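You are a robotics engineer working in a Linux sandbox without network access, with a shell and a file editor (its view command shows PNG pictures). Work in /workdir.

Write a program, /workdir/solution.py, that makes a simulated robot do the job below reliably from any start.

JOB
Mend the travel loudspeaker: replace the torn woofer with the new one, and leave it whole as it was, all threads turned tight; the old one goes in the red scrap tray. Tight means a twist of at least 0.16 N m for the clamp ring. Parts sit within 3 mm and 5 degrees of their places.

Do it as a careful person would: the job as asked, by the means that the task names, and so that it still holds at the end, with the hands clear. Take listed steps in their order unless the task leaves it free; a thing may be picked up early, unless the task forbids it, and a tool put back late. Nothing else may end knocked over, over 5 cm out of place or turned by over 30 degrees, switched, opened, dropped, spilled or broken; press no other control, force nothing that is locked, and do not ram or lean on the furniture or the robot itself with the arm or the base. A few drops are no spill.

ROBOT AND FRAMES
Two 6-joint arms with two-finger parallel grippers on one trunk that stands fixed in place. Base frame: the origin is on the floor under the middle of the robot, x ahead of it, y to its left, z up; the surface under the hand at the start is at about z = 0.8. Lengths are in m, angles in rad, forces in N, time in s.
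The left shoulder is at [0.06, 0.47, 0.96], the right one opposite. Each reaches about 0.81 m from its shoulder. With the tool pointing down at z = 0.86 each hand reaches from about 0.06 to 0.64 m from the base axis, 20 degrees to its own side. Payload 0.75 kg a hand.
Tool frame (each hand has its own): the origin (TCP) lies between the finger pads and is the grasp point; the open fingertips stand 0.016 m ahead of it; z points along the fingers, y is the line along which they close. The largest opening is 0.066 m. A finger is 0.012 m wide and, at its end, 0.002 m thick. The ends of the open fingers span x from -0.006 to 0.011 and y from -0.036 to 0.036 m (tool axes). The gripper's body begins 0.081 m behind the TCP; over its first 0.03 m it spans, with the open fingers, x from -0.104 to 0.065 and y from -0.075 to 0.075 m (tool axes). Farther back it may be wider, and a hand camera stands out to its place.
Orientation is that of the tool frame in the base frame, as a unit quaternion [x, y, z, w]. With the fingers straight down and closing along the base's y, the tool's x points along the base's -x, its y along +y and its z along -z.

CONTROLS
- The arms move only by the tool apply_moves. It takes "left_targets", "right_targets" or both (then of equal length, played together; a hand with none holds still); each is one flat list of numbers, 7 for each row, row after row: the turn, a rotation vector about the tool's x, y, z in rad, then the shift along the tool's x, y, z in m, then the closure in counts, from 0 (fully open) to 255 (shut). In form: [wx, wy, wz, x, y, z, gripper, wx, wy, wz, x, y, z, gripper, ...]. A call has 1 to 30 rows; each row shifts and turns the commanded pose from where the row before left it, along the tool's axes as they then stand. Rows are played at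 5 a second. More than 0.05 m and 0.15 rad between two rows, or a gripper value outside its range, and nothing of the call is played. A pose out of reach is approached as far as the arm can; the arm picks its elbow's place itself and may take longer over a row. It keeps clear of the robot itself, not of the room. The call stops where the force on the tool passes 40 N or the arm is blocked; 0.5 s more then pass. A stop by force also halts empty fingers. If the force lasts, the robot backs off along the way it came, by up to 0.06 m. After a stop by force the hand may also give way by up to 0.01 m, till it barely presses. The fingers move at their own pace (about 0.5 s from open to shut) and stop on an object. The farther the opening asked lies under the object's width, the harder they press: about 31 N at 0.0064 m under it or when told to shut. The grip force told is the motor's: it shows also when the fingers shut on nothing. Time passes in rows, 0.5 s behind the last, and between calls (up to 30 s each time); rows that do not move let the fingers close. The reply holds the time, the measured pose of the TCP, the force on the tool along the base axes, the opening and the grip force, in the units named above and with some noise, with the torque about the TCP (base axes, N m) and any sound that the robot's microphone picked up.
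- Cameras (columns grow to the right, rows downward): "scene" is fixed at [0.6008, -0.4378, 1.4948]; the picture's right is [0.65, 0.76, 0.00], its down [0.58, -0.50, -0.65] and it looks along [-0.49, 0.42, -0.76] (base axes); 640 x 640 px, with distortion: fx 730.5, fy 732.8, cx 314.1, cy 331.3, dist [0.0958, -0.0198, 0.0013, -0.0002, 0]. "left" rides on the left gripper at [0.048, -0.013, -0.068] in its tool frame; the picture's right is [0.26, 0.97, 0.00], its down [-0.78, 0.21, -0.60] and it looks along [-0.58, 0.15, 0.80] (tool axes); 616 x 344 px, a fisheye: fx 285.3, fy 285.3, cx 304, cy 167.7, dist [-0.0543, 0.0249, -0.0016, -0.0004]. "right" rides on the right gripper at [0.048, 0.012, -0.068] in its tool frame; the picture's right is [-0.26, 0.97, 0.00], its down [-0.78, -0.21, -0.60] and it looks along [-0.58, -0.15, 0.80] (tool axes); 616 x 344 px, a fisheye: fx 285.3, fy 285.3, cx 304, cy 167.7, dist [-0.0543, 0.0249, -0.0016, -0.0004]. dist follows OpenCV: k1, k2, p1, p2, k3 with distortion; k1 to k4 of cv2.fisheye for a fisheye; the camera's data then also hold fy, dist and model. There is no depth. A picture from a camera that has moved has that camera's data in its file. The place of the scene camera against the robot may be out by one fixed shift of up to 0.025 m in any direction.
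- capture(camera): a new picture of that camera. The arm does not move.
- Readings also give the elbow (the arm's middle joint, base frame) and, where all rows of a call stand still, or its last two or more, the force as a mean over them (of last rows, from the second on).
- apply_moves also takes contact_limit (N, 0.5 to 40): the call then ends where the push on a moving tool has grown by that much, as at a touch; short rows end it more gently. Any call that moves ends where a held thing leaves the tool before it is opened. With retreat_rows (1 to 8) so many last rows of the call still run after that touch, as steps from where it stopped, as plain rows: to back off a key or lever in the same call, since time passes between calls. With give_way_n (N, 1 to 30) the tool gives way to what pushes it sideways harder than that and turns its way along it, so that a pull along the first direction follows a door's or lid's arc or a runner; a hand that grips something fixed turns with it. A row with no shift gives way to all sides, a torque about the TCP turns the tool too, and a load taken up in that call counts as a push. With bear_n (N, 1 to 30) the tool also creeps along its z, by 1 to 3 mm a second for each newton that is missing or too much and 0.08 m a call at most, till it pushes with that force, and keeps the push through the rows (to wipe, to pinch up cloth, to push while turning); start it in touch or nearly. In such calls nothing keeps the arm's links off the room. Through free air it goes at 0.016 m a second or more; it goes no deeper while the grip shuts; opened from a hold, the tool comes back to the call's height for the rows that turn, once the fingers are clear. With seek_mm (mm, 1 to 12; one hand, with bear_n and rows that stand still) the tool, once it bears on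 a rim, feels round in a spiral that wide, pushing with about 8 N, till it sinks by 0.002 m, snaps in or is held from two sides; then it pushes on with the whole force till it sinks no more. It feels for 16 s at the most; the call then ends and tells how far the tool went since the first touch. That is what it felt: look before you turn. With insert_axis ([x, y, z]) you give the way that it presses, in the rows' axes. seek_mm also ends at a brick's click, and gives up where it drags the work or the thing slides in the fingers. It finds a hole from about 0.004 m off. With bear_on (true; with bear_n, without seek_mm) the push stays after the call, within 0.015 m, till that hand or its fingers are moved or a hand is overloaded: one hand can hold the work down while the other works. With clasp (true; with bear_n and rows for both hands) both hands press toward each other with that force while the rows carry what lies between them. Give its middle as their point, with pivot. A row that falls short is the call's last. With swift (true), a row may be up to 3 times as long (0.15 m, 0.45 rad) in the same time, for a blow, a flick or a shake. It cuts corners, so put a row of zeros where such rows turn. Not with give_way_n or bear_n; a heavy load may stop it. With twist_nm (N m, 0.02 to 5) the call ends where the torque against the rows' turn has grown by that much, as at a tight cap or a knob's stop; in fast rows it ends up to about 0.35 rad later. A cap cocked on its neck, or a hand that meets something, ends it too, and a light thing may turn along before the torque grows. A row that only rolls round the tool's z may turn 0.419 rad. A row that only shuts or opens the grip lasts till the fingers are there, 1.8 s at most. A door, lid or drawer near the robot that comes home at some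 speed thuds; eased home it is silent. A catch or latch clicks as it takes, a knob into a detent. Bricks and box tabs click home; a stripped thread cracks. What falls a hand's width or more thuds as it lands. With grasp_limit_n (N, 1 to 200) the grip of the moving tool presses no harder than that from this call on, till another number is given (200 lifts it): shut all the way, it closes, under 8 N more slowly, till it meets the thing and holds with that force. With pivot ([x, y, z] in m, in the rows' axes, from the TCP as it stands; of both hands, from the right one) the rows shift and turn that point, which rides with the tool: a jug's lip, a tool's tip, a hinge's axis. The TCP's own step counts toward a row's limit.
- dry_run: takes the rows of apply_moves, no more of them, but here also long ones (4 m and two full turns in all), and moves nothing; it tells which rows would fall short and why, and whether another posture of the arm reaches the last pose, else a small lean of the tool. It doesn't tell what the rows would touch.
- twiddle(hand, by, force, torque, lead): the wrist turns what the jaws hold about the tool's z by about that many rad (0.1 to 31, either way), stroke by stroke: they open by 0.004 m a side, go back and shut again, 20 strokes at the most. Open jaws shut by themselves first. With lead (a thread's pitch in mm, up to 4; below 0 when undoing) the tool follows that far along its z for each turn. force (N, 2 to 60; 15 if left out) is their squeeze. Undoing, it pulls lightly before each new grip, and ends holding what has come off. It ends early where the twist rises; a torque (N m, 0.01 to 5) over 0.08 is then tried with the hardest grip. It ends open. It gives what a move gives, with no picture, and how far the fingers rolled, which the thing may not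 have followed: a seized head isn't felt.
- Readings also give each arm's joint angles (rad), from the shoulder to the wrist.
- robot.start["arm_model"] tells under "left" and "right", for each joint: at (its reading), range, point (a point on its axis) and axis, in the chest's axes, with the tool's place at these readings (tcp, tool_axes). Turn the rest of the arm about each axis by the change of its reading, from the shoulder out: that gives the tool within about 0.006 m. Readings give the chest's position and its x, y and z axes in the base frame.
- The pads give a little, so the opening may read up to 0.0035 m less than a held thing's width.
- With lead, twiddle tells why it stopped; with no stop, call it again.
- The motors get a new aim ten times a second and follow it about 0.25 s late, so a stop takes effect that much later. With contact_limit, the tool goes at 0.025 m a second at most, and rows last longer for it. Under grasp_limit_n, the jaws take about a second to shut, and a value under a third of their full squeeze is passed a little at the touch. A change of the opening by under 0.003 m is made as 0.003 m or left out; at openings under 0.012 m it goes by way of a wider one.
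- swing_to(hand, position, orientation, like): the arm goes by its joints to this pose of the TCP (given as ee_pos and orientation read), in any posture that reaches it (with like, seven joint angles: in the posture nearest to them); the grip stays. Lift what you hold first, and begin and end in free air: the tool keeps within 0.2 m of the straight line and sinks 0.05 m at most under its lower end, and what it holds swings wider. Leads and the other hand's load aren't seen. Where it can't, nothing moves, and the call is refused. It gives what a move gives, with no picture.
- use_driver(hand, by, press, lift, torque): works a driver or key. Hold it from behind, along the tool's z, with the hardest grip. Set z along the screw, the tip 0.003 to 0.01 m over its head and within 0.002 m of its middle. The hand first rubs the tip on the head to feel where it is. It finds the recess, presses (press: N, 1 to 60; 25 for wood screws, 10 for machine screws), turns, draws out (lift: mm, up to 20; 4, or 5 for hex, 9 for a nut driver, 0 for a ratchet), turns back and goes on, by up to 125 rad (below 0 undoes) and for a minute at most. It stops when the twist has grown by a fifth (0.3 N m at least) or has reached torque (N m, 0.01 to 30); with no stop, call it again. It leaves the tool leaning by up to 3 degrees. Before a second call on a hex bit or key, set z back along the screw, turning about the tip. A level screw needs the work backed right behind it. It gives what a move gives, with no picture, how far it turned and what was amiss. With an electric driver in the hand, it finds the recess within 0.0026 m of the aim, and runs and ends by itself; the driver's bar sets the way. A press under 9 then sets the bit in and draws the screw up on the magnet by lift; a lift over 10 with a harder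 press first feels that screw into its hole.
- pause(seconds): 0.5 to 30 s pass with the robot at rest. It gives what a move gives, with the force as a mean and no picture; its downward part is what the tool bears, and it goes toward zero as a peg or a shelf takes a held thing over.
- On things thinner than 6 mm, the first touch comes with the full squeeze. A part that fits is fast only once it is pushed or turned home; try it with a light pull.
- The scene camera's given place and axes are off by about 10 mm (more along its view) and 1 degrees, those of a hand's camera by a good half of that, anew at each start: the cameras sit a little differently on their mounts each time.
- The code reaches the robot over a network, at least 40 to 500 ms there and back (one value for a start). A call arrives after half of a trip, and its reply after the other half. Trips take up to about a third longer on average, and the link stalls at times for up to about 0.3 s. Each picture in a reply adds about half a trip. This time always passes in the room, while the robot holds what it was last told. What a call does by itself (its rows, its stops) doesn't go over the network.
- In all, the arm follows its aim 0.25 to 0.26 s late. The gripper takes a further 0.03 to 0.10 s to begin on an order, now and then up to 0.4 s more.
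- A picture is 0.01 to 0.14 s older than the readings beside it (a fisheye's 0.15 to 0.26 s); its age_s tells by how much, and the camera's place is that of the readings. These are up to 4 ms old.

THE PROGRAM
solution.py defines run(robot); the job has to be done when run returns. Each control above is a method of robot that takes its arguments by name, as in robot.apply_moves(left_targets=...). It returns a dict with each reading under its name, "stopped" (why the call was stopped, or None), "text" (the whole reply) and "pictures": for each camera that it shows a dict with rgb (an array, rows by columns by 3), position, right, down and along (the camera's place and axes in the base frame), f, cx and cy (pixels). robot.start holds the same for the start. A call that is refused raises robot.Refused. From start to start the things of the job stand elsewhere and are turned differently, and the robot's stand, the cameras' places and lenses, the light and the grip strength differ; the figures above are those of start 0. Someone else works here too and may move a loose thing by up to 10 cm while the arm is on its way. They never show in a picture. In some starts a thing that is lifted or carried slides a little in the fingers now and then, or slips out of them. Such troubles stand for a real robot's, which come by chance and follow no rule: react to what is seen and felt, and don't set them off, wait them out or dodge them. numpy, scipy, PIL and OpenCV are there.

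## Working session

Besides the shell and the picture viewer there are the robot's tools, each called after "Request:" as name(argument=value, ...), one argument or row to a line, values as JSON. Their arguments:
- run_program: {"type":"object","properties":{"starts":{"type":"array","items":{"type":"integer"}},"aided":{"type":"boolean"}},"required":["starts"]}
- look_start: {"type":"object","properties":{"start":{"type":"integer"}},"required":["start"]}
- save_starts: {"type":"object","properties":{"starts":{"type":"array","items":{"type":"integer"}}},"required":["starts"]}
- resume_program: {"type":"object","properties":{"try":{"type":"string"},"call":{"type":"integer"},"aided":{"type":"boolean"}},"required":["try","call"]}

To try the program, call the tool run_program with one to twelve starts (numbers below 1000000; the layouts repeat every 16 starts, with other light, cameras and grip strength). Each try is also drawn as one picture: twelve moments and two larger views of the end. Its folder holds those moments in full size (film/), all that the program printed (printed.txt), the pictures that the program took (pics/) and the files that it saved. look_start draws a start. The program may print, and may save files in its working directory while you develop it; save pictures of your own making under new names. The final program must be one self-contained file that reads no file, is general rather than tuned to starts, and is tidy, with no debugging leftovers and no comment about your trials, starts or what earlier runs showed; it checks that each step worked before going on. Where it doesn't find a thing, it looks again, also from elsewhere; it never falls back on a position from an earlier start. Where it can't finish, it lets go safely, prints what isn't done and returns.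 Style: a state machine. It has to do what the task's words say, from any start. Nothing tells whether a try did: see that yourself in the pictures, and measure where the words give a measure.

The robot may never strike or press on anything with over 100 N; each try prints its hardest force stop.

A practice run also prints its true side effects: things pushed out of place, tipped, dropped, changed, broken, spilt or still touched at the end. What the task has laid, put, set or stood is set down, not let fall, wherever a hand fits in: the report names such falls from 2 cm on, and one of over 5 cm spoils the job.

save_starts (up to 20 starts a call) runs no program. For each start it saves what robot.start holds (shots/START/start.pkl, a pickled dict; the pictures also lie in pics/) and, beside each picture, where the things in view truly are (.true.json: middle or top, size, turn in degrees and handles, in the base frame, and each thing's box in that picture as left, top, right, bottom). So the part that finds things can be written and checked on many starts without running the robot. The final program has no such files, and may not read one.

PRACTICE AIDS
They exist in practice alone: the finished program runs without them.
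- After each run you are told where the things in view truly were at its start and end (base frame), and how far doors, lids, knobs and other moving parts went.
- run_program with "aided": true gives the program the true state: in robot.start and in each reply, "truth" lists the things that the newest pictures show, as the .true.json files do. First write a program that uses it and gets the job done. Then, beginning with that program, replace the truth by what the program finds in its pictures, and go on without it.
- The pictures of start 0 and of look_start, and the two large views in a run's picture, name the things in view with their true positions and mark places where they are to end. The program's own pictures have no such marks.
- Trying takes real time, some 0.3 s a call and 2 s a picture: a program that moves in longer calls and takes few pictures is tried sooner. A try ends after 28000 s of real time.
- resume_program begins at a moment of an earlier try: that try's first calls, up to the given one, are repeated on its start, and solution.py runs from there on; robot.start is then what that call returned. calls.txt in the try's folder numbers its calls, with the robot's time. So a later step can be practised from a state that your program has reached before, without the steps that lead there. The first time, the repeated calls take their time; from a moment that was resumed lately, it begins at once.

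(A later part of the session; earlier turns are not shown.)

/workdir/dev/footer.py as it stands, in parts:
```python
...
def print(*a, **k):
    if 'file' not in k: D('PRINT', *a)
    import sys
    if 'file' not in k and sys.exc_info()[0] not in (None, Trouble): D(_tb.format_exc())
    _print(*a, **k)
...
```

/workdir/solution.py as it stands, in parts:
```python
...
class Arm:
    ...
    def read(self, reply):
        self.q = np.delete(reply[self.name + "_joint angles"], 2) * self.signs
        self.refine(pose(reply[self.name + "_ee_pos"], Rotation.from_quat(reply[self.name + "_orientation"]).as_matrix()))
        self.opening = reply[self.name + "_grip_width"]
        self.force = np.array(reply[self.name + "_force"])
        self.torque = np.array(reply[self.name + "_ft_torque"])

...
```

View /tmp/m.png

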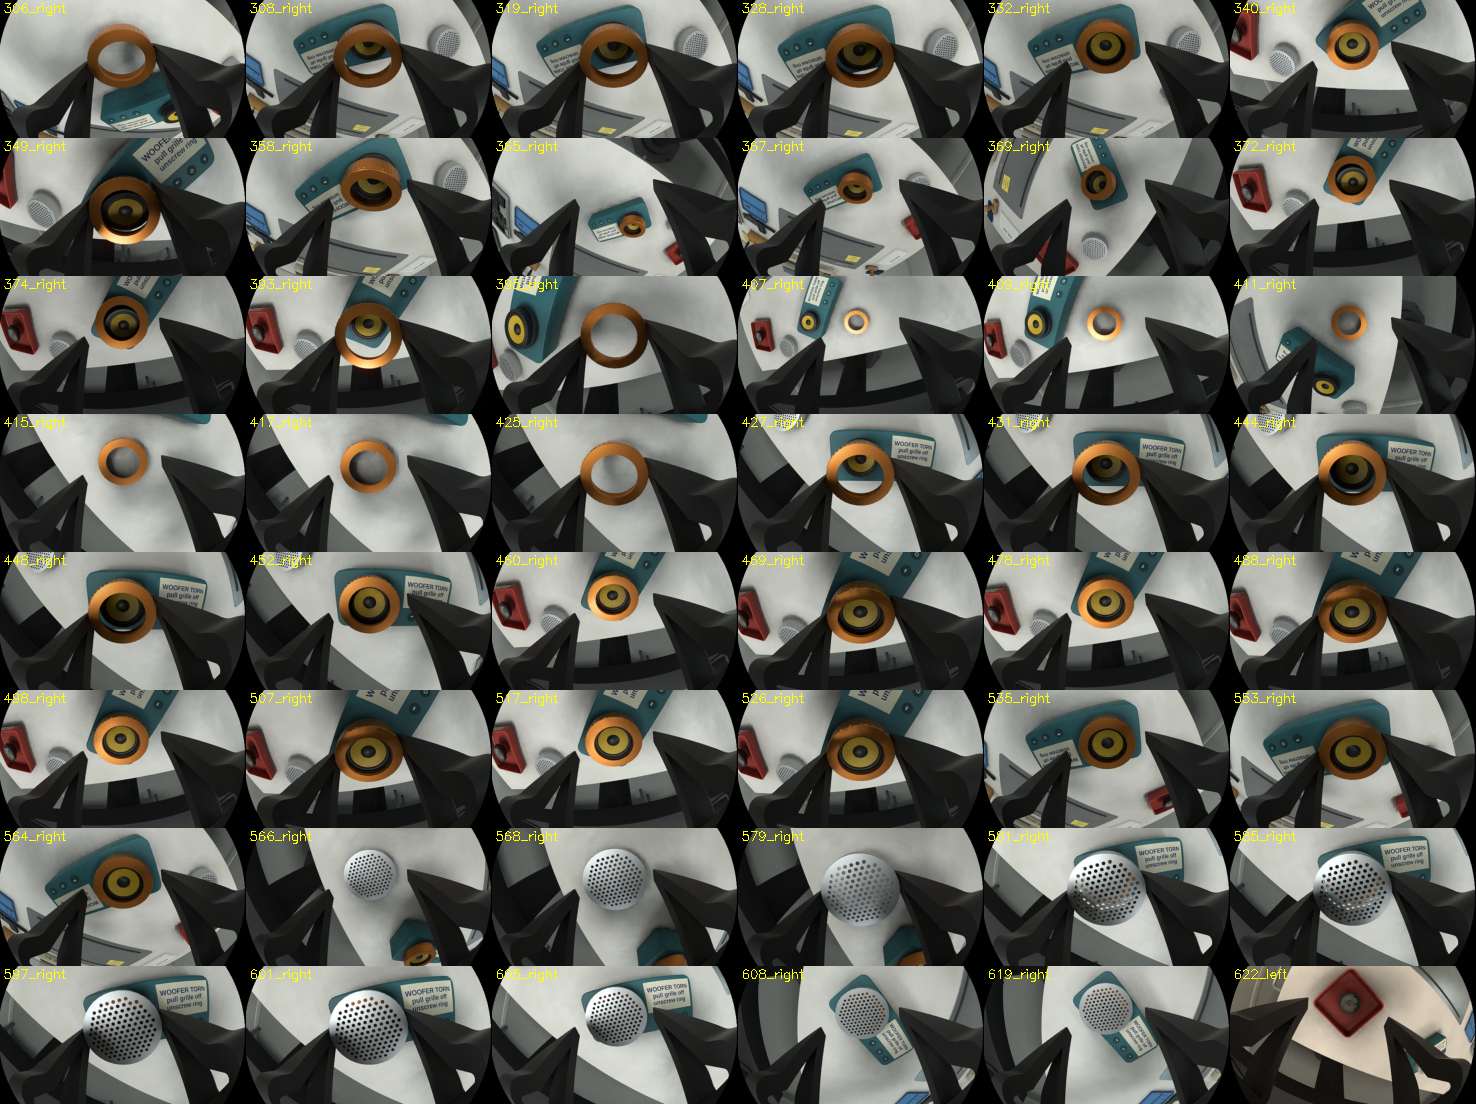

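```bash
cd /workdir; cmp solution.py dev/solution_v097.py && echo same; sed -n 1,40p solution.py; python3 - <<'E'
import ast,re,collections
s=open('solution.py').read(); t=ast.parse(s)
names=set()
for n in ast.walk(t):
    if isinstance(n,(ast.FunctionDef,ast.ClassDef)): names.add(n.name)
for n in t.body:
    if isinstance(n,ast.Assign):
        for x in ast.walk(n.targets[0]):
            if isinstance(x,ast.Name): names.add(x.id)
    if isinstance(n,(ast.Import,ast.ImportFrom)):
        for a in n.names: names.add((a.asname or a.name).split('.')[0])
words=collections.Counter(re.findall(r'\w+',s))
print('used once:',sorted(n for n in names if words[n]<2))
print('longest line',max(map(len,s.split('\n'))))
E
grep -n -i -E "truth|debug|trial|open\(|pickle|TODO|earlier|\btry [0-9]|start [0-9]|print\(" solution.py
```

```text
same
"""Replaces the woofer of a travel loudspeaker, as a state machine (see Repair, at the end).

The arms' readings are off by millimetres and degrees, so every step is aimed by the hand cameras:
the speaker's case serves as the landmark from which the errors of the readings are learned.
"""
from collections import Counter
from dataclasses import dataclass
from enum import Enum
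from functools import cached_property
from itertools import islice

import cv2
import numpy as np
from scipy import ndimage, signal
from scipy.spatial.transform import Rotation

TABLE = 0.8
# ---------------------------------------------------------------- poses

X, Y, Z = np.eye(3)
HEADINGS = np.radians(np.arange(0, 360, 15))


def turn(vector):
    return Rotation.from_rotvec(np.array(vector, float)).as_matrix()


def turn_vector(matrix):
    return Rotation.from_matrix(matrix).as_rotvec()


def unit(vector):
    return vector / (np.linalg.norm(vector, axis=-1, keepdims=True) + 1e-12)


def pose(place=(0, 0, 0), axes=None):
    out = np.eye(4)
    out[:3, 3] = place
    if axes is not None:
        out[:3, :3] = axes
used once: ['fit_grille', 'press_grille', 'pull_grille', 'search', 'seat_ring', 'slide_back', 'stand_up', 'tighten']
longest line 135
2085:            print("Not done: " + "; ".join(state.value for state in due) + ".")
2087:            print("The loudspeaker is mended.")
2107:            print(f"{purpose}: {trouble}")
```

Request:
run_program(
  starts=[136,137,138,139,140,141,142,143,144,145,146,147],
  aided=false,
)

```text
start 136: the program ran to its end; ended at 713 s after 385 calls; force stops 0; side effects: none; picture: runs/098_start136/film.png
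truly, at the start (base frame, m): travel loudspeaker middle [0.359, -0.045, 0.824], turned -19.0 degrees; new woofer middle [0.354, -0.183, 0.812], turned 61.0 degrees; clamp ring middle [0.33, -0.035, 0.851], turned -19.0 degrees; round grille middle [0.33, -0.035, 0.852], turned -19.0 degrees; torn woofer middle [0.33, -0.035, 0.843], turned -19.0 degrees; red scrap tray top [0.29, 0.19, 0.804], turned -87.0 degrees; scrap tray middle [0.29, 0.19, 0.812], turned -87.0 degrees; bottom cover middle [0.601, -0.05, 0.802], turned -88.0 degrees; screw tray middle [0.55, -0.355, 0.804], turned -90.0 degrees; index card middle [0.54, 0.215, 0.801], turned 0.0 degrees; fault note middle [0.61, 0.07, 0.802], turned -82.0 degrees; right-channel speaker middle [0.652, -0.342, 0.805], turned -90.0 degrees; rubber stamp middle [0.645, 0.185, 0.833], turned -90.0 degrees
truly, at the end (base frame, m): travel loudspeaker middle [0.358, -0.044, 0.824], turned -19.0 degrees; new woofer middle [0.329, -0.033, 0.843], turned 71.0 degrees; clamp ring middle [0.329, -0.033, 0.851], turned 82.0 degrees; round grille middle [0.329, -0.033, 0.852], turned -20.0 degrees; torn woofer middle [0.294, 0.219, 0.816], turned 120.0 degrees; red scrap tray top [0.29, 0.193, 0.804], turned -86.0 degrees; screw tray middle [0.55, -0.355, 0.804], turned -90.0 degrees; scrap tray middle [0.29, 0.193, 0.812], turned -86.0 degrees; laptop middle [0.613, -0.65, 0.813], turned -90.0 degrees; laptop lid middle [0.611, -0.65, 0.802], turned to -0.0 degrees (shut 0.0, open 125.0); right-channel speaker middle [0.652, -0.342, 0.805], turned -90.0 degrees; port board middle [0.682, -0.492, 0.817], turned -90.0 degrees; index card middle [0.54, 0.215, 0.801], turned 0.0 degrees; left-channel speaker middle [0.634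, -0.703, 0.825], turned -59.0 degrees
truly, parts that move: laptop lid turns from 0 (shut) to 125 (open) degrees: -0 at the start, -0 to -0 on the way, -0 at the end; glue drying box power key slides from 0 (shut) to 2 (open) mm: -0 at the start, -0 to -0 on the way, -0 at the end
put the torn woofer in the scrap tray: the left arm was stopped in row 18 (left hand): the held thing left the tool
The loudspeaker is mended.

start 137: the program ran to its end; ended at 772 s after 415 calls; force stops 0; side effects: none; picture: runs/098_start137/film.png
truly, at the start (base frame, m): travel loudspeaker middle [0.503, 0.066, 0.824], turned -94.0 degrees; new woofer middle [0.41, -0.143, 0.812], turned 23.0 degrees; clamp ring middle [0.505, 0.097, 0.851], turned -94.0 degrees; round grille middle [0.505, 0.097, 0.852], turned -94.0 degrees; torn woofer middle [0.505, 0.097, 0.843], turned -94.0 degrees; red scrap tray top [0.39, 0.19, 0.804], turned -87.0 degrees; scrap tray middle [0.39, 0.19, 0.812], turned -87.0 degrees; index card middle [0.64, 0.215, 0.801], turned 0.0 degrees
truly, at the end (base frame, m): travel loudspeaker middle [0.488, 0.079, 0.824], turned -93.0 degrees; new woofer middle [0.491, 0.11, 0.843], turned 63.0 degrees; clamp ring middle [0.49, 0.11, 0.851], turned 14.0 degrees; round grille middle [0.49, 0.11, 0.852], turned -94.0 degrees; torn woofer middle [0.392, 0.187, 0.816], turned -60.0 degrees; red scrap tray top [0.39, 0.19, 0.804], turned -87.0 degrees; scrap tray middle [0.39, 0.19, 0.812], turned -87.0 degrees; screw tray middle [0.65, -0.355, 0.804], turned -90.0 degrees; battery link middle [0.674, -0.389, 0.804], turned -82.0 degrees; laptop middle [0.713, -0.65, 0.813], turned -90.0 degrees
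truly, parts that move: glue drying box power key slides from 0 (shut) to 2 (open) mm: -0 at the start, -0 to -0 on the way, -0 at the end
put the new woofer in: the new woofer stands elsewhere than planned for
The loudspeaker is mended.

start 138: the program ran to its end; ended at 745 s after 379 calls; force stops 0; side effects: none; picture: runs/098_start138/film.png
truly, at the start (base frame, m): travel loudspeaker middle [0.297, -0.164, 0.824], turned -97.0 degrees; new woofer middle [0.456, -0.228, 0.812], turned 34.0 degrees; clamp ring middle [0.3, -0.133, 0.851], turned -97.0 degrees; round grille middle [0.3, -0.133, 0.852], turned -97.0 degrees; torn woofer middle [0.3, -0.133, 0.843], turned -97.0 degrees; red scrap tray top [0.427, -0.083, 0.804], turned 130.0 degrees; scrap tray middle [0.427, -0.083, 0.812], turned 130.0 degrees; screw tray middle [0.6, -0.505, 0.804], turned -90.0 degrees; index card middle [0.59, 0.065, 0.801], turned 0.0 degrees; battery link middle [0.624, -0.539, 0.804], turned -82.0 degrees; right-channel speaker middle [0.702, -0.492, 0.805], turned -90.0 degrees; fault note middle [0.66, -0.08, 0.802], turned -82.0 degrees; bottom cover middle [0.651, -0.2, 0.802], turned -88.0 degrees
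truly, at the end (base frame, m): travel loudspeaker middle [0.294, -0.163, 0.824], turned -99.0 degrees; new woofer middle [0.299, -0.132, 0.843], turned 30.0 degrees; clamp ring middle [0.299, -0.132, 0.851], turned -116.0 degrees; round grille middle [0.299, -0.132, 0.852], turned -99.0 degrees; torn woofer middle [0.43, -0.082, 0.816], turned -90.0 degrees; red scrap tray top [0.427, -0.083, 0.804], turned 130.0 degrees; screw tray middle [0.6, -0.505, 0.804], turned -90.0 degrees; battery link middle [0.624, -0.539, 0.804], turned -82.0 degrees; right-channel speaker middle [0.702, -0.492, 0.805], turned -90.0 degrees
truly, parts that move: glue drying box power key slides from 0 (shut) to 2 (open) mm: -0 at the start, -0 to -0 on the way, -0 at the end
The loudspeaker is mended.

start 139: the program ran to its end; ended at 633 s after 410 calls; force stops 0; side effects: none; picture: runs/098_start139/film.png
truly, at the start (base frame, m): travel loudspeaker middle [0.324, 0.084, 0.824], turned -91.0 degrees; new woofer middle [0.441, 0.09, 0.812], turned 147.0 degrees; clamp ring middle [0.324, 0.115, 0.851], turned -91.0 degrees; round grille middle [0.324, 0.115, 0.852], turned -91.0 degrees; torn woofer middle [0.324, 0.115, 0.843], turned -91.0 degrees; red scrap tray top [0.34, 0.24, 0.804], turned -87.0 degrees; scrap tray middle [0.34, 0.24, 0.812], turned -87.0 degrees; bottom cover middle [0.651, 0.0, 0.802], turned -88.0 degrees
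truly, at the end (base frame, m): travel loudspeaker middle [0.321, 0.087, 0.824], turned -93.0 degrees; new woofer middle [0.323, 0.117, 0.843], turned 172.0 degrees; clamp ring middle [0.323, 0.118, 0.851], turned -51.0 degrees; round grille middle [0.323, 0.118, 0.852], turned -92.0 degrees; torn woofer middle [0.342, 0.24, 0.816], turned -60.0 degrees; red scrap tray top [0.341, 0.24, 0.804], turned -87.0 degrees; scrap tray middle [0.341, 0.24, 0.812], turned -87.0 degrees; laptop middle [0.663, -0.6, 0.813], turned -90.0 degrees; screw tray middle [0.6, -0.305, 0.804], turned -90.0 degrees; battery link middle [0.624, -0.339, 0.804], turned -82.0 degrees; index card middle [0.59, 0.265, 0.801], turned 0.0 degrees; board screw middle [0.614, -0.278, 0.805], turned -50.0 degrees; laptop lid middle [0.661, -0.6, 0.802], turned to -0.0 degrees (shut 0.0, open 125.0); board screw middle [0.63, -0.282, 0.805], turned 30.0 degrees; left-channel speaker middle [0.684, -0.653, 0.825], turned -59.0 degrees; port board middle [0.732, -0.442, 0.817], turned -90.0 degrees
truly, parts that move: laptop lid turns from 0 (shut) to 125 (open) degrees: -0 at the start, -0 to -0 on the way, -0 at the end; glue drying box power key slides from 0 (shut) to 2 (open) mm: -0 at the start, -0 to -0 on the way, -0 at the end
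put the new woofer in: the new woofer is not where it was
The loudspeaker is mended.

start 140: the program ran to its end; ended at 756 s after 427 calls; force stops 0; side effects: none; picture: runs/098_start140/film.png
truly, at the start (base frame, m): travel loudspeaker middle [0.349, -0.016, 0.824], turned -83.0 degrees; new woofer middle [0.248, 0.019, 0.812], turned 157.0 degrees; clamp ring middle [0.345, 0.015, 0.851], turned -83.0 degrees; round grille middle [0.345, 0.015, 0.852], turned -83.0 degrees; torn woofer middle [0.345, 0.015, 0.843], turned -83.0 degrees; red scrap tray top [0.34, 0.14, 0.804], turned -87.0 degrees; scrap tray middle [0.34, 0.14, 0.812], turned -87.0 degrees; index card middle [0.59, 0.165, 0.801], turned 0.0 degrees; bottom cover middle [0.651, -0.1, 0.802], turned -88.0 degrees; fault note middle [0.66, 0.02, 0.802], turned -82.0 degrees; rubber stamp middle [0.695, 0.135, 0.833], turned -90.0 degrees; screw tray middle [0.6, -0.405, 0.804], turned -90.0 degrees
truly, at the end (base frame, m): travel loudspeaker middle [0.348, -0.012, 0.824], turned -82.0 degrees; new woofer middle [0.344, 0.019, 0.843], turned 139.0 degrees; clamp ring middle [0.343, 0.018, 0.851], turned -15.0 degrees; round grille middle [0.343, 0.018, 0.852], turned -82.0 degrees; torn woofer middle [0.341, 0.157, 0.821], turned -107.0 degrees; red scrap tray top [0.339, 0.161, 0.804], turned -78.0 degrees; screw tray middle [0.6, -0.405, 0.804], turned -90.0 degrees; scrap tray middle [0.339, 0.161, 0.812], turned -78.0 degrees; right-channel speaker middle [0.702, -0.392, 0.805], turned -90.0 degrees; laptop middle [0.663, -0.7, 0.813], turned -90.0 degrees
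truly, parts that move: glue drying box power key slides from 0 (shut) to 2 (open) mm: -0 at the start, -0 to -0 on the way, -0 at the end
put the torn woofer in the scrap tray: the left arm was stopped in row 7 (left hand): the held thing left the tool
The loudspeaker is mended.

start 141: the program ran to its end; ended at 730 s after 469 calls; force stops 0; side effects: none; picture: runs/098_start141/film.png
truly, at the start (base frame, m): travel loudspeaker middle [0.495, -0.091, 0.824], turned -46.0 degrees; new woofer middle [0.378, -0.041, 0.812], turned 29.0 degrees; clamp ring middle [0.474, -0.068, 0.851], turned -46.0 degrees; round grille middle [0.474, -0.068, 0.852], turned -46.0 degrees; torn woofer middle [0.474, -0.068, 0.843], turned -46.0 degrees; red scrap tray top [0.475, 0.15, 0.804], turned 71.0 degrees; scrap tray middle [0.475, 0.15, 0.812], turned 71.0 degrees
truly, at the end (base frame, m): travel loudspeaker middle [0.484, -0.1, 0.824], turned -47.0 degrees; new woofer middle [0.463, -0.077, 0.843], turned 20.0 degrees; clamp ring middle [0.463, -0.077, 0.851], turned 24.0 degrees; round grille middle [0.463, -0.077, 0.852], turned -48.0 degrees; torn woofer middle [0.476, 0.149, 0.816], turned 32.0 degrees; red scrap tray top [0.475, 0.15, 0.804], turned 71.0 degrees; scrap tray middle [0.475, 0.15, 0.812], turned 71.0 degrees; screw tray middle [0.7, -0.355, 0.804], turned -90.0 degrees
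put the new woofer in: the new woofer stands elsewhere than planned for
put the new woofer in: the new woofer stands elsewhere than planned for
The loudspeaker is mended.

start 142: the program ran to its end; ended at 733 s after 425 calls; force stops 0; side effects: none; picture: runs/098_start142/film.png
truly, at the start (base frame, m): travel loudspeaker middle [0.432, 0.021, 0.824], turned -139.0 degrees; new woofer middle [0.494, -0.107, 0.812], turned -63.0 degrees; clamp ring middle [0.456, 0.042, 0.851], turned -139.0 degrees; round grille middle [0.456, 0.042, 0.852], turned -139.0 degrees; torn woofer middle [0.456, 0.042, 0.843], turned -139.0 degrees; red scrap tray top [0.39, 0.24, 0.804], turned -87.0 degrees; scrap tray middle [0.39, 0.24, 0.812], turned -87.0 degrees; index card middle [0.64, 0.265, 0.801], turned 0.0 degrees
truly, at the end (base frame, m): travel loudspeaker middle [0.42, 0.041, 0.824], turned -136.0 degrees; new woofer middle [0.443, 0.063, 0.843], turned -74.0 degrees; clamp ring middle [0.443, 0.063, 0.851], turned 117.0 degrees; round grille middle [0.443, 0.063, 0.852], turned -135.0 degrees; torn woofer middle [0.391, 0.239, 0.816], turned -29.0 degrees; red scrap tray top [0.39, 0.24, 0.804], turned -87.0 degrees; scrap tray middle [0.39, 0.24, 0.812], turned -87.0 degrees; screw tray middle [0.65, -0.305, 0.804], turned -90.0 degrees; battery link middle [0.674, -0.339, 0.804], turned -82.0 degrees; laptop middle [0.713, -0.6, 0.813], turned -90.0 degrees; index card middle [0.64, 0.265, 0.801], turned 0.0 degrees; board screw middle [0.664, -0.278, 0.805], turned -50.0 degrees
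The loudspeaker is mended.

start 143: the program ran to its end; ended at 839 s after 456 calls; force stops 0; side effects: none; picture: runs/098_start143/film.png
truly, at the start (base frame, m): travel loudspeaker middle [0.357, -0.253, 0.824], turned -103.0 degrees; new woofer middle [0.253, -0.205, 0.812], turned 77.0 degrees; clamp ring middle [0.364, -0.223, 0.851], turned -103.0 degrees; round grille middle [0.364, -0.223, 0.852], turned -103.0 degrees; torn woofer middle [0.364, -0.223, 0.843], turned -103.0 degrees; red scrap tray top [0.335, 0.01, 0.804], turned -33.0 degrees; screw tray middle [0.55, -0.455, 0.804], turned -90.0 degrees
truly, at the end (base frame, m): travel loudspeaker middle [0.353, -0.251, 0.824], turned -103.0 degrees; new woofer middle [0.36, -0.22, 0.843], turned 40.0 degrees; clamp ring middle [0.36, -0.221, 0.851], turned -13.0 degrees; round grille middle [0.36, -0.221, 0.852], turned -100.0 degrees; torn woofer middle [0.337, 0.012, 0.816], turned -89.0 degrees; red scrap tray top [0.336, 0.011, 0.804], turned -33.0 degrees; screw tray middle [0.55, -0.455, 0.804], turned -90.0 degrees; battery link middle [0.574, -0.489, 0.804], turned -82.0 degrees; right-channel speaker middle [0.652, -0.442, 0.805], turned -90.0 degrees; port board middle [0.682, -0.592, 0.817], turned -90.0 degrees; laptop middle [0.613, -0.75, 0.813], turned -90.0 degrees
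truly, parts that move: glue drying box power key slides from 0 (shut) to 2 (open) mm: -0 at the start, -0 to -0 on the way, -0 at the end
set the clamp ring on its thread: the right arm was stopped in row 6 (right hand): the held thing left the tool
The loudspeaker is mended.

start 144: the program ran to its end; ended at 731 s after 425 calls; force stops 0; side effects: none; picture: runs/098_start144/film.png
truly, at the start (base frame, m): travel loudspeaker middle [0.365, -0.234, 0.824], turned -85.0 degrees; new woofer middle [0.265, -0.139, 0.812], turned -158.0 degrees; clamp ring middle [0.362, -0.203, 0.851], turned -85.0 degrees; round grille middle [0.362, -0.203, 0.852], turned -85.0 degrees; torn woofer middle [0.362, -0.203, 0.843], turned -85.0 degrees; red scrap tray top [0.319, 0.005, 0.804], turned -20.0 degrees; scrap tray middle [0.319, 0.005, 0.812], turned -20.0 degrees; index card middle [0.54, 0.115, 0.801], turned 0.0 degrees; fault note middle [0.61, -0.03, 0.802], turned -82.0 degrees; screw tray middle [0.55, -0.455, 0.804], turned -90.0 degrees; rubber stamp middle [0.645, 0.085, 0.833], turned -90.0 degrees; bottom cover middle [0.601, -0.15, 0.802], turned -88.0 degrees; battery link middle [0.574, -0.489, 0.804], turned -82.0 degrees
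truly, at the end (base frame, m): travel loudspeaker middle [0.354, -0.21, 0.824], turned -85.0 degrees; new woofer middle [0.352, -0.178, 0.843], turned 178.0 degrees; clamp ring middle [0.351, -0.179, 0.851], turned -41.0 degrees; round grille middle [0.351, -0.179, 0.852], turned -85.0 degrees; torn woofer middle [0.321, 0.007, 0.816], turned -60.0 degrees; red scrap tray top [0.32, 0.006, 0.804], turned -20.0 degrees; screw tray middle [0.55, -0.455, 0.804], turned -90.0 degrees; battery link middle [0.574, -0.489, 0.804], turned -82.0 degrees; right-channel speaker middle [0.652, -0.442, 0.805], turned -90.0 degrees; port board middle [0.682, -0.592, 0.817], turned -90.0 degrees; laptop middle [0.613, -0.75, 0.813], turned -90.0 degrees
truly, parts that move: glue drying box power key slides from 0 (shut) to 2 (open) mm: -0 at the start, -0 to -0 on the way, -0 at the end
The loudspeaker is mended.

start 145: the program ran to its end; ended at 744 s after 205 calls; force stops 0; side effects: none; picture: runs/098_start145/film.png
truly, at the start (base frame, m): travel loudspeaker middle [0.316, -0.037, 0.824], turned -57.0 degrees; new woofer middle [0.266, -0.24, 0.812], turned 141.0 degrees; clamp ring middle [0.299, -0.011, 0.851], turned -57.0 degrees; round grille middle [0.299, -0.011, 0.852], turned -57.0 degrees; torn woofer middle [0.299, -0.011, 0.843], turned -57.0 degrees; red scrap tray top [0.29, 0.14, 0.804], turned -87.0 degrees; scrap tray middle [0.29, 0.14, 0.812], turned -87.0 degrees; index card middle [0.54, 0.165, 0.801], turned 0.0 degrees; bottom cover middle [0.601, -0.1, 0.802], turned -88.0 degrees; screw tray middle [0.55, -0.405, 0.804], turned -90.0 degrees; fault note middle [0.61, 0.02, 0.802], turned -82.0 degrees; rubber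 stamp middle [0.645, 0.135, 0.833], turned -90.0 degrees; battery link middle [0.574, -0.439, 0.804], turned -82.0 degrees; right-channel speaker middle [0.652, -0.392, 0.805], turned -90.0 degrees; ink pad middle [0.7, 0.195, 0.805], turned -90.0 degrees
truly, at the end (base frame, m): travel loudspeaker middle [0.316, -0.037, 0.824], turned -57.0 degrees; new woofer middle [0.266, -0.24, 0.812], turned 141.0 degrees; clamp ring middle [0.299, -0.011, 0.851], turned -57.0 degrees; round grille middle [0.445, 0.028, 0.81], turned -126.0 degrees; torn woofer middle [0.299, -0.011, 0.843], turned -57.0 degrees; red scrap tray top [0.29, 0.14, 0.804], turned -87.0 degrees; screw tray middle [0.55, -0.405, 0.804], turned -90.0 degrees; battery link middle [0.574, -0.439, 0.804], turned -82.0 degrees; right-channel speaker middle [0.652, -0.392, 0.805], turned -90.0 degrees; laptop middle [0.613, -0.7, 0.813], turned -90.0 degrees; port board middle [0.682, -0.542, 0.817], turned -90.0 degrees; scrap tray middle [0.29, 0.14, 0.812], turned -87.0 degrees; laptop lid middle [0.611, -0.7, 0.802], turned to -0.0 degrees (shut 0.0, open 125.0); index card middle [0.54, 0.165, 0.801], turned 0.0 degrees
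truly, parts that move: laptop lid turns from 0 (shut) to 125 (open) degrees: -0 at the start, -0 to -0 on the way, -0 at the end; glue drying box power key slides from 0 (shut) to 2 (open) mm: -0 at the start, -0 to -0 on the way, -0 at the end; glue drying box lid turns from 0 (shut) to 100 (open) degrees: -0 at the start, -0 to -0 on the way, -0 at the end
pull the grille off: the left arm was stopped in row 7 (left hand): the held thing left the tool
find a thing: the grille is nowhere to be seen
find a thing: the grille is nowhere to be seen
find a thing: the grille is nowhere to be seen
find a thing: the grille is nowhere to be seen
Not done: find a thing; unscrew the clamp ring; put the torn woofer in the scrap tray; put the new woofer in; set the clamp ring on its thread; turn the clamp ring tight; set the grille on; press the grille home; check the work.

start 146: the program ran to its end; ended at 725 s after 423 calls; force stops 0; side effects: none; picture: runs/098_start146/film.png
truly, at the start (base frame, m): travel loudspeaker middle [0.403, -0.09, 0.824], turned -89.0 degrees; new woofer middle [0.324, -0.034, 0.812], turned -145.0 degrees; clamp ring middle [0.403, -0.059, 0.851], turned -89.0 degrees; round grille middle [0.403, -0.059, 0.852], turned -89.0 degrees; torn woofer middle [0.403, -0.059, 0.843], turned -89.0 degrees; red scrap tray top [0.32, 0.127, 0.804], turned 135.0 degrees; scrap tray middle [0.32, 0.127, 0.812], turned 135.0 degrees; screw tray middle [0.6, -0.355, 0.804], turned -90.0 degrees; index card middle [0.59, 0.215, 0.801], turned 0.0 degrees; bottom cover middle [0.651, -0.05, 0.802], turned -88.0 degrees
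truly, at the end (base frame, m): travel loudspeaker middle [0.402, -0.09, 0.824], turned -91.0 degrees; new woofer middle [0.404, -0.058, 0.843], turned -171.0 degrees; clamp ring middle [0.403, -0.059, 0.851], turned -23.0 degrees; round grille middle [0.403, -0.059, 0.852], turned -90.0 degrees; torn woofer middle [0.32, 0.128, 0.816], turned -150.0 degrees; red scrap tray top [0.32, 0.127, 0.804], turned 135.0 degrees; screw tray middle [0.6, -0.355, 0.804], turned -90.0 degrees; battery link middle [0.624, -0.389, 0.804], turned -82.0 degrees; laptop middle [0.663, -0.65, 0.813], turned -90.0 degrees; scrap tray middle [0.32, 0.127, 0.812], turned 135.0 degrees; index card middle [0.59, 0.215, 0.801], turned 0.0 degrees; laptop lid middle [0.661, -0.65, 0.802], turned to -0.0 degrees (shut 0.0, open 125.0); right-channel speaker middle [0.702, -0.342, 0.805], turned -90.0 degrees
truly, parts that move: laptop lid turns from 0 (shut) to 125 (open) degrees: -0 at the start, -0 to -0 on the way, -0 at the end; glue drying box power key slides from 0 (shut) to 2 (open) mm: -0 at the start, -0 to -0 on the way, -0 at the end
pull the grille off: the loudspeaker is not where it was
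The loudspeaker is mended.

start 147: the program ran to its end; ended at 712 s after 437 calls; force stops 0; side effects: none; picture: runs/098_start147/film.png
truly, at the start (base frame, m): travel loudspeaker middle [0.392, 0.09, 0.824], turned -43.0 degrees; new woofer middle [0.422, -0.028, 0.812], turned -83.0 degrees; clamp ring middle [0.369, 0.111, 0.851], turned -43.0 degrees; round grille middle [0.369, 0.111, 0.852], turned -43.0 degrees; torn woofer middle [0.369, 0.111, 0.843], turned -43.0 degrees; red scrap tray top [0.34, 0.24, 0.804], turned -87.0 degrees; scrap tray middle [0.34, 0.24, 0.812], turned -87.0 degrees; index card middle [0.59, 0.265, 0.801], turned 0.0 degrees; bottom cover middle [0.651, 0.0, 0.802], turned -88.0 degrees; screw tray middle [0.6, -0.305, 0.804], turned -90.0 degrees; rubber stamp middle [0.695, 0.235, 0.833], turned -90.0 degrees; fault note middle [0.66, 0.12, 0.802], turned -82.0 degrees; battery link middle [0.624, -0.339, 0.804], turned -82.0 degrees
truly, at the end (base frame, m): travel loudspeaker middle [0.388, 0.097, 0.824], turned -43.0 degrees; new woofer middle [0.365, 0.119, 0.843], turned -161.0 degrees; clamp ring middle [0.365, 0.119, 0.851], turned 10.0 degrees; round grille middle [0.365, 0.119, 0.852], turned -42.0 degrees; torn woofer middle [0.342, 0.238, 0.816], turned -31.0 degrees; red scrap tray top [0.34, 0.24, 0.804], turned -87.0 degrees; scrap tray middle [0.34, 0.24, 0.812], turned -87.0 degrees; screw tray middle [0.6, -0.305, 0.804], turned -90.0 degrees; battery link middle [0.624, -0.339, 0.804], turned -82.0 degrees; laptop middle [0.663, -0.6, 0.813], turned -90.0 degrees; index card middle [0.59, 0.265, 0.801], turned 0.0 degrees; board screw middle [0.614, -0.278, 0.805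], turned -50.0 degrees; board screw middle [0.63, -0.282, 0.805], turned 30.0 degrees; board screw middle [0.614, -0.259, 0.805], turned -90.0 degrees; laptop lid middle [0.661, -0.6, 0.802], turned to -0.0 degrees (shut 0.0, open 125.0); board screw middle [0.63, -0.263, 0.805], turned -10.0 degrees
truly, parts that move: laptop lid turns from 0 (shut) to 125 (open) degrees: -0 at the start, -0 to -0 on the way, -0 at the end; glue drying box power key slides from 0 (shut) to 2 (open) mm: -0 at the start, -0 to -0 on the way, -0 at the end
put the new woofer in: the new woofer stands elsewhere than planned for
put the new woofer in: the left arm was stopped in row 8 (left hand): the held thing left the tool
The loudspeaker is mended.
```

```bash
cd /workdir; python3 - <<'E'
import cv2,glob,os,numpy as np
fs=sorted(glob.glob('runs/098_start145/pics/*.png'),key=lambda f:int(os.path.basename(f).split('_')[0]))
print(len(fs),[os.path.basename(f)[:-4] for f in fs])
ims=[]
for f in fs[13:37]:
    im=cv2.imread(f); im=cv2.resize(im,(369,207),interpolation=cv2.INTER_AREA); cv2.putText(im,os.path.basename(f)[:-4],(3,12),0,.42,(0,255,255),1); ims.append(im)
cv2.imwrite('/tmp/m.png',np.vstack([np.hstack(ims[i:i+4]) for i in range(0,24,4)]))
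E
```

```text
71 ['000_scene', '000_left', '000_right', '003_scene', '007_left', '009_left', '012_left', '017_right', '019_right', '022_right', '023_scene', '026_right', '040_left', '043_left', '061_left', '074_left', '077_scene', '080_left', '082_left', '086_right', '088_right', '092_left', '095_left', '099_right', '102_right', '104_right', '107_right', '111_left', '114_left', '121_left', '123_scene', '125_right', '128_right', '131_left', '134_left', '137_right', '140_right', '143_left', '146_left', '153_right', '157_left', '159_scene', '161_left', '163_left', '167_right', '169_right', '172_left', '175_left', '178_right', '180_right', '182_right', '186_left', '188_left', '191_right', '194_right', '196_right', '199_left', '202_left', '209_right', '212_left', '215_scene', '217_right', '219_right', '222_left', '225_left', '228_right', '230_right', '233_right', '235_right', '238_left', '240_left']
```

View /tmp/m.png

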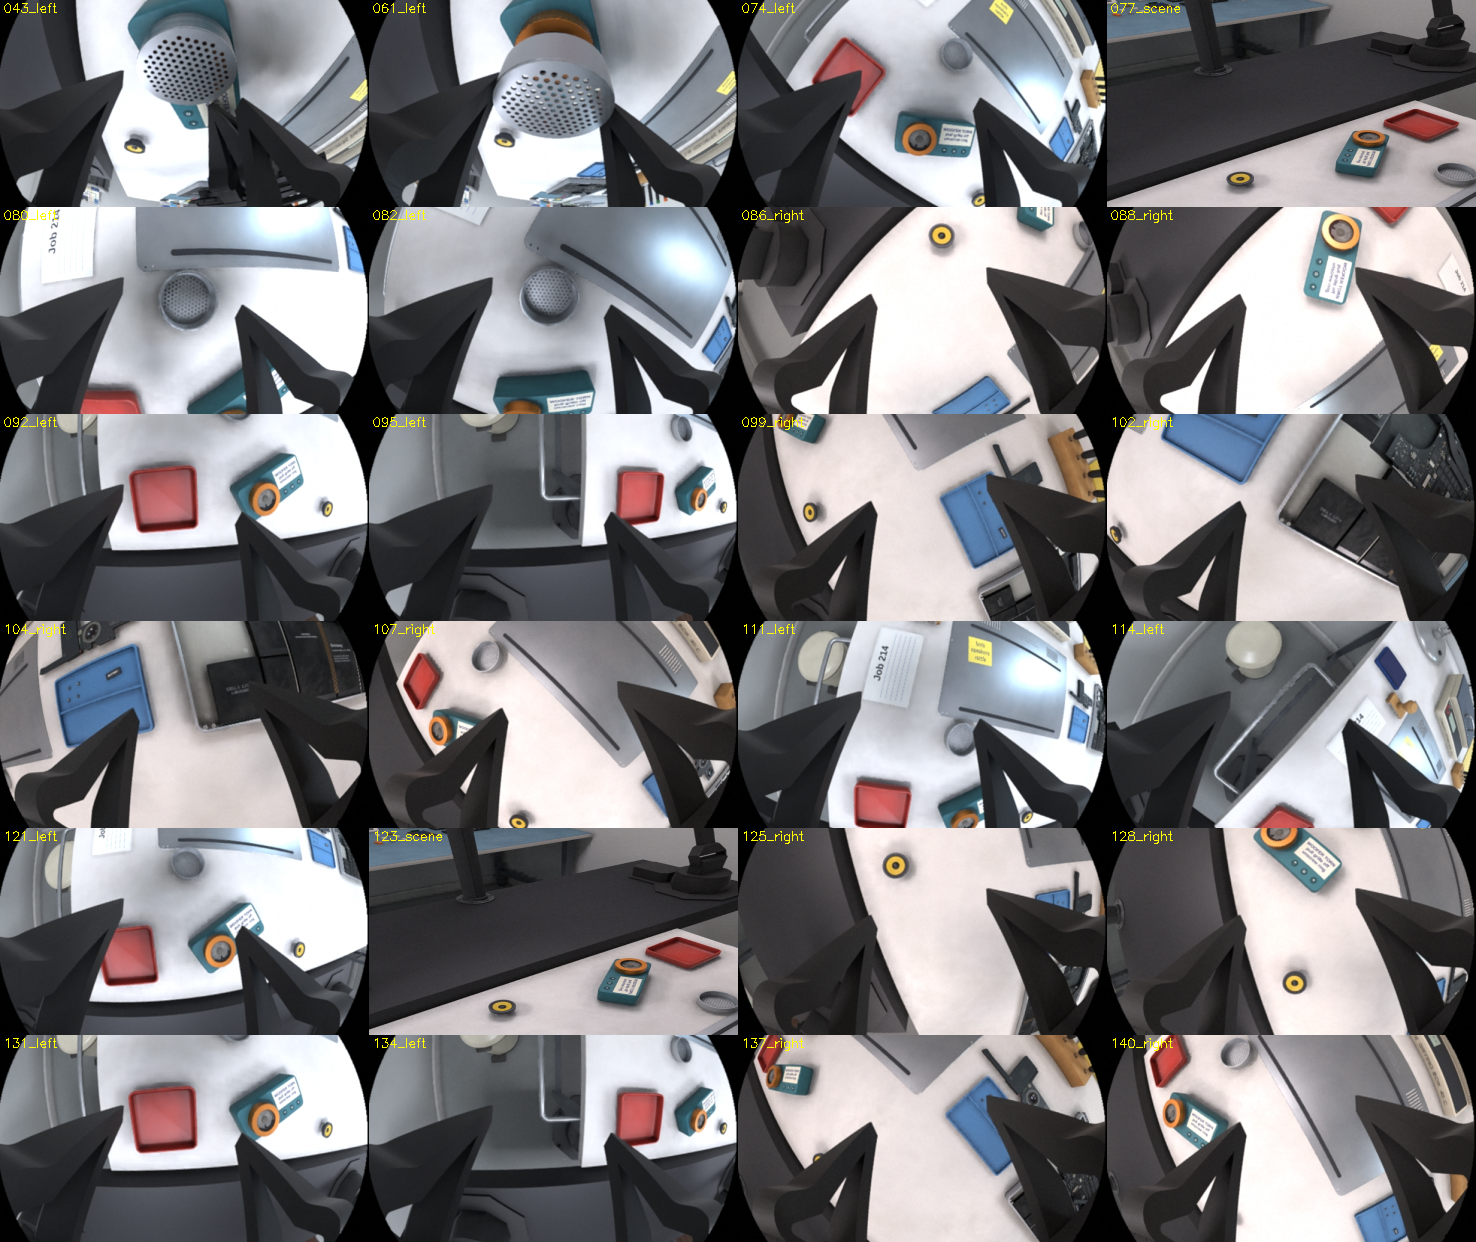

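```bash
cd /workdir; cat dev/src/35_strays.py
```

```text
# ---------------------------------------------------------------- parts in any pose
# A part is a solid of revolution. Each band of its profile runs on to a corner (radius, depth in mm) and has a look.

WOOFER_BODY = [(20, 0, "black"), (20, 6, "black"), (14, 15, "black"), (13, 15.2, "metal"), (13, 24.8, "metal"), (0, 25, "metal")]
PROFILES = {GRILLE: [(0, 0.2, None), (25, 0, "holes"), (29, 0.2, "metal"), (29, 20.5, "metal"), (27, 20.3, "metal"),
                     (27, 2, "metal"), (0, 1.8, "holes")],
            RING: [(17.2, 0.2, None), (25.5, 0, "orange"), (25.5, 16, "knurl"), (22.4, 15.8, "orange"), (22.4, 3.2, "knurl"),
                   (17.2, 3, "knurl"), (17.2, 0.2, "knurl")],
            NEW: [(0, 0, None), (5.7, 1.7, "black"), (14.25, 1.5, "yellow"), *WOOFER_BODY],
            TORN: [(0, 1.7, None), (15, 1.5, "paper"), *WOOFER_BODY]}
TELLING = {GRILLE: ["holes"], RING: ["orange"], NEW: ["black", "yellow"], TORN: ["black"]}
LEAST_MATCH = {GRILLE: (0.17, -0.3), RING: (0.2, -0.03), NEW: (0.0, -0.03), TORN: (0.0, -0.03)}
LINES = (np.ones((1, 11)), np.ones((11, 1)), np.eye(9), np.eye(9)[::-1])
BENCH_EDGE = 0.185          # where the bench meets the robot's base
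RESTING_TILTS = np.radians([0, 67, 90, 180])
ALL_AXES = np.concatenate([circle(int(32 * np.sin(tilt)) + 1) * np.sin(tilt) + Z * np.cos(tilt) for tilt in np.linspace(0, np.pi, 17)])
MAP_STEP = 0.004
MAP_SHAPE = (140, 260)
MAP = grid(*(np.arange(count) * MAP_STEP for count in MAP_SHAPE), [0.0]) + [0.16, -0.52, TABLE]     # points all over the bench


def evidence(view, look):
    """For each pixel, how far it speaks for (up to 1) or against (down to -1) a surface with that look."""
    brightness = view.smooth.max(0)
    if look in ("orange", "yellow"):
        return 2 * getattr(view, look) - 1
    if look == "knurl":
        return np.maximum(2 * view.orange - 1, view.dull * (1 - view.teal) * (1 - view.red) - 1.1)
    if look == "holes":
        blue = view.colour[..., 2]
        around = np.min([cv2.morphologyEx(blue, cv2.MORPH_CLOSE, line.astype(np.uint8)) for line in LINES], axis=0)
        return 2 * ramp(cv2.blur((around - blue) / (around + 0.1), (11, 11)), 0.012, 0.04) * (1 - view.teal) * (1 - view.red) - 1
    plain = ramp(view.saturation, 0.45, 0.3) * (1 - view.teal)
    if look == "black":
        return 2 * plain * ramp(brightness, 0.75, 0.35) - 1
    if look == "paper":
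        return plain * (1 + 0.6 * ramp(brightness, 0.95, 0.75)) - 1
    return plain * (0.95 + 0.2 * ramp(brightness, 1.0, 0.8)) - 1


def first_band(profile, eyes, rays):
    """The number of the band that each ray meets first, or 0; eyes and rays are in the part's frame, in mm."""
    (ex, ey, ez), (rx, ry, rz) = np.moveaxis(eyes, -1, 0), np.moveaxis(rays, -1, 0)
    flat, cross, aside = rx * rx + ry * ry, ex * rx + ey * ry, ex * ex + ey * ey
    nearest, band = np.full(rx.shape, np.inf), np.zeros(rx.shape, int)
    for index, ((r0, d0, _), (r1, d1, _)) in enumerate(zip(profile, profile[1:]), 1):
        slope = (r1 - r0) / (d0 - d1)
        radius, growth = r0 + slope * (ez + d0), slope * rz
        a, b = flat - growth * growth, cross - radius * growth
        square = b * b - a * (aside - radius * radius)
        root = np.sqrt(np.abs(square))
        for distance in ((-b - root) / a, (-b + root) / a):
            hit = (square > 0) & (distance < nearest) & (abs(ez + distance * rz + (d0 + d1) / 2) < abs(d1 - d0) / 2)
            nearest[hit], band[hit] = distance[hit], index
    return band


def axes_along(up):
    """Axes with this z, and with a level y; for one direction or a stack of them."""
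    side = unit(np.cross(Z, up) + Y * 1e-9)
    return np.stack([np.cross(side, up), side, up], -1)


def extent(part, up):
    """How far the part reaches below and above the middle of its top face, when its axis points along `up`."""
    radii, depths = np.array([corner[:2] for corner in PROFILES[part]]).T * 1e-3
    rise, lean = np.asarray(up)[..., 2:], np.linalg.norm(np.asarray(up)[..., :2], axis=-1, keepdims=True)
    return (radii * lean + depths * rise).max(-1), (radii * lean - depths * rise).max(-1)


def middle_of(part, frame):
    return apply(frame, -Z * part.height / 2)


def upright(frame):
    return tilt_of(frame) < np.radians(12)


def foot_of(part, frame):
    """The height of the part's lowest point."""
    return frame[2, 3] - extent(part, frame[:3, 2])[0]


def on_case(part, frame):
    return foot_of(part, frame) > TABLE + 0.028


def resting(part, point, tilt=0.0):
    """The poses, all round, in which the part rests on the point with that tilt."""
    poses = []
    for heading, signed in grid(HEADINGS, [tilt, -tilt]) if tilt else grid(HEADINGS[::2], [0.0]):
        axes = about_z(heading) @ about_y(signed)
        poses.append(pose(point + axes[:, 2] * [1, 1, 0] * part.height / 2 + Z * extent(part, axes[:, 2])[0], axes))
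    return poses


class Window:
    """A square bundle of a view's rays round a point, with what their pixels say for each look of a part and for edges."""

    def __init__(self, view, part, point, half, count):
        self.part, self.point, self.count, self.pitch = part, point, count, 2 * half / (count - 1)
        self.eye = view.frame[:3, 3]
        self.axes = axes_along(unit(point - self.eye))
        points = apply(pose(point, self.axes), grid(*[np.linspace(-half, half, count)] * 2, [0.0]))
        self.rays, pixels = unit(points - self.eye), view.pixels(points).reshape(count, count, 2)
        blur = 0.45 * self.pitch * view.focal[0] / np.linalg.norm(point - self.eye)
        looks = list(dict.fromkeys(look for _, _, look in PROFILES[part]))
        self.faces = np.array([looks.index(look) for _, _, look in PROFILES[part]])
        votes = [sample(cv2.GaussianBlur(evidence(view, look), (0, 0), blur), pixels) for look in looks[1:]]
        shades = np.log([sample(cv2.GaussianBlur(shade, (0, 0), blur), pixels) + 0.1 for shade in cv2.split(view.colour)])
        steps = [np.tanh(np.linalg.norm(shades - np.roll(shades, -1, axis), axis=0) / 0.5) - 0.35 for axis in (1, 2)]
        self.shown = view.shows(pixels) * sample(view.clear, pixels)
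        self.images = np.r_[np.minimum(votes, 0.4), steps] * self.shown
        size = part.radius / self.pitch
        self.weights = np.r_[np.full(len(votes), 1 / (np.pi * size ** 2)), [1 / (8 * size)] * 2]

    def layers(self, middles, ups):
        """For each pose of the part, where its looks and its edges would show."""
        axes = axes_along(ups)
        eyes = np.einsum("hi,hij->hj", self.eye - middles - ups * self.part.height / 2, axes)[:, None] * 1e3
        faces = self.faces[first_band(PROFILES[self.part], eyes, self.rays @ axes)].reshape(-1, self.count, self.count)
        return np.stack([faces == face for face in range(1, self.faces.max() + 1)]
                        + [faces != np.roll(faces, -1, axis) for axis in (1, 2)], 1)

    def score(self, middles, ups):
        return (self.layers(middles, ups) * self.images).sum((2, 3)) @ self.weights

    def scan(self, middles, ups):
        """Rough scores for many places (columns) with each axis (rows), got by sliding its layers over the window."""
        layers = self.layers(self.point, ups)[..., ::-1, ::-1] * self.weights[:, None, None]
        maps = signal.fftconvolve(layers, self.images[None], "same", axes=(2, 3)).sum(1)
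        cells = (middles - self.point) @ self.axes[:, :2] / self.pitch + self.count // 2
        return np.array([sample(image.T, places) for image, places in zip(maps, cells)])

    def match(self, middle, up):
        """The mean vote for the part's looks, and the vote for its edges that holds on three quarters of its sides."""
        layers = self.layers(middle[None], up[None])[0]
        cells = np.indices(layers.shape[1:]).T - ndimage.center_of_mass(layers[:-2].any(0) + 1e-9)
        sectors = (np.angle(cells @ [1, 1j]).T * 4 / np.pi).round().astype(int) % 8
        votes, weights = layers * self.images, layers * self.shown + 1e-6
        edges, counts = (np.bincount(sectors.ravel(), image[-2:].sum(0).ravel(), 8) for image in (votes, weights))
        return votes[:-2].sum() / weights[:-2].sum(), np.sort((edges - 0.3) / (counts + 3))[2]


def locate(views, part, guess, reach, any_tilt=True, edge_slack=0.0):
    """The pose within about `reach` of the guess, resting on what that rests on, that best explains the views; or None."""
    centre = middle_of(part, guess)
    low, high = (TABLE + 0.03, TABLE + 0.06) if on_case(part, guess) else (foot_of(part, guess),) * 2

    def rest_height(ups):
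        return extent(part, ups)[0] - ups[:, 2] * part.height / 2

    def leaning(ups):
        return 0.2 * np.minimum(abs(np.arccos(ups[:, 2:].clip(-1, 1)) - RESTING_TILTS).min(1), 0.25)

    ups = ALL_AXES if any_tilt else guess[None, :3, 2]
    places = grid(centre[0] + span(reach, 0.002), centre[1] + span(reach, 0.002), np.arange(low, high + 0.001, 0.007))
    places = places[places[:, 0] > min(BENCH_EDGE, centre[0])]
    middles = places + Z * rest_height(ups)[:, None, None]
    scores = np.mean([Window(view, part, centre, 1.3 * part.radius + reach, 49).scan(middles, ups) for view in views], axis=0)
    best = np.argsort(leaning(ups) - scores.max(1))[:30]
    middles, ups = middles[best, scores[best].argmax(1)], ups[best]
    windows = [Window(view, part, middles[0], 1.3 * part.radius + 0.008, 41) for view in views]
    random = np.random.default_rng(0)
    for stage, scatter in enumerate(0.7 ** np.arange(6)):
        picks = random.integers(len(middles), size=200)
        middles = np.r_[middles, middles[picks] + random.normal(0, 0.002 * scatter, (len(picks), 3))]
        ups = np.r_[ups, unit(ups[picks] + random.normal(0, (0.12 if any_tilt else 0.03) * scatter, (len(picks), 3)))]
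        foot = middles[:, 2] - rest_height(ups)
        score = np.mean([window.score(middles, ups) for window in windows], axis=0)
        best = np.argsort(20 * abs(foot - foot.clip(low, high)) + leaning(ups) - score)[:20 - 3 * stage]
        middles, ups = middles[best], ups[best]
    match = np.mean([window.match(middles[0], ups[0]) for window in windows], axis=0) + [0.0, edge_slack]
    return placed(middles[0], axes_along(ups[0]), -Z * part.height / 2) if all(match > LEAST_MATCH[part]) else None


def identify(views, part, guess):
    """The pose of a part that may lie anyhow: from its sharp marks where its top faces up, else from its whole shape."""
    frame = locate(views, part, guess, 0.025)
    rough = guess if frame is None else frame
    if part is TORN or (part is RING and tilt_of(rough) > 0.7):
        return frame
    starts = [pose(middle_of(part, rough) + Z * part.height / 2)] + [rough] * bool(0.1 < tilt_of(rough) < 0.7)
    for view in views:
        for start in starts:
            seen = see_part(view, part, start, 0.012, 0.003, 6)
            if seen and seen.share > 0.75 and seen.frame[2, 3] > TABLE + part.height - 0.007:
                return seen.frame
    return frame


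def likely_places(view, part):
    """Points on the bench at which the view shows a patch of the part's size and look."""
    points = MAP + Z * 0.015
    pixels = view.pixels(points)
    image = cv2.GaussianBlur(np.max([evidence(view, look) for look in TELLING[part]], axis=0), (0, 0), 1.0)
    shown = (view.shows(pixels) * sample(view.clear, pixels)).reshape(MAP_SHAPE)
    plan, size = sample(image, pixels).reshape(MAP_SHAPE) * shown, part.radius / MAP_STEP
    inner, outer = (ndimage.gaussian_filter(plan, width) / (ndimage.gaussian_filter(shown, width) + 0.05)
                    for width in (0.7 * size, 2 * size))
    patch = (inner - outer) * shown
    return points[((patch == ndimage.maximum_filter(patch, int(2 * size))) & (patch > 0.25)).ravel()]
```

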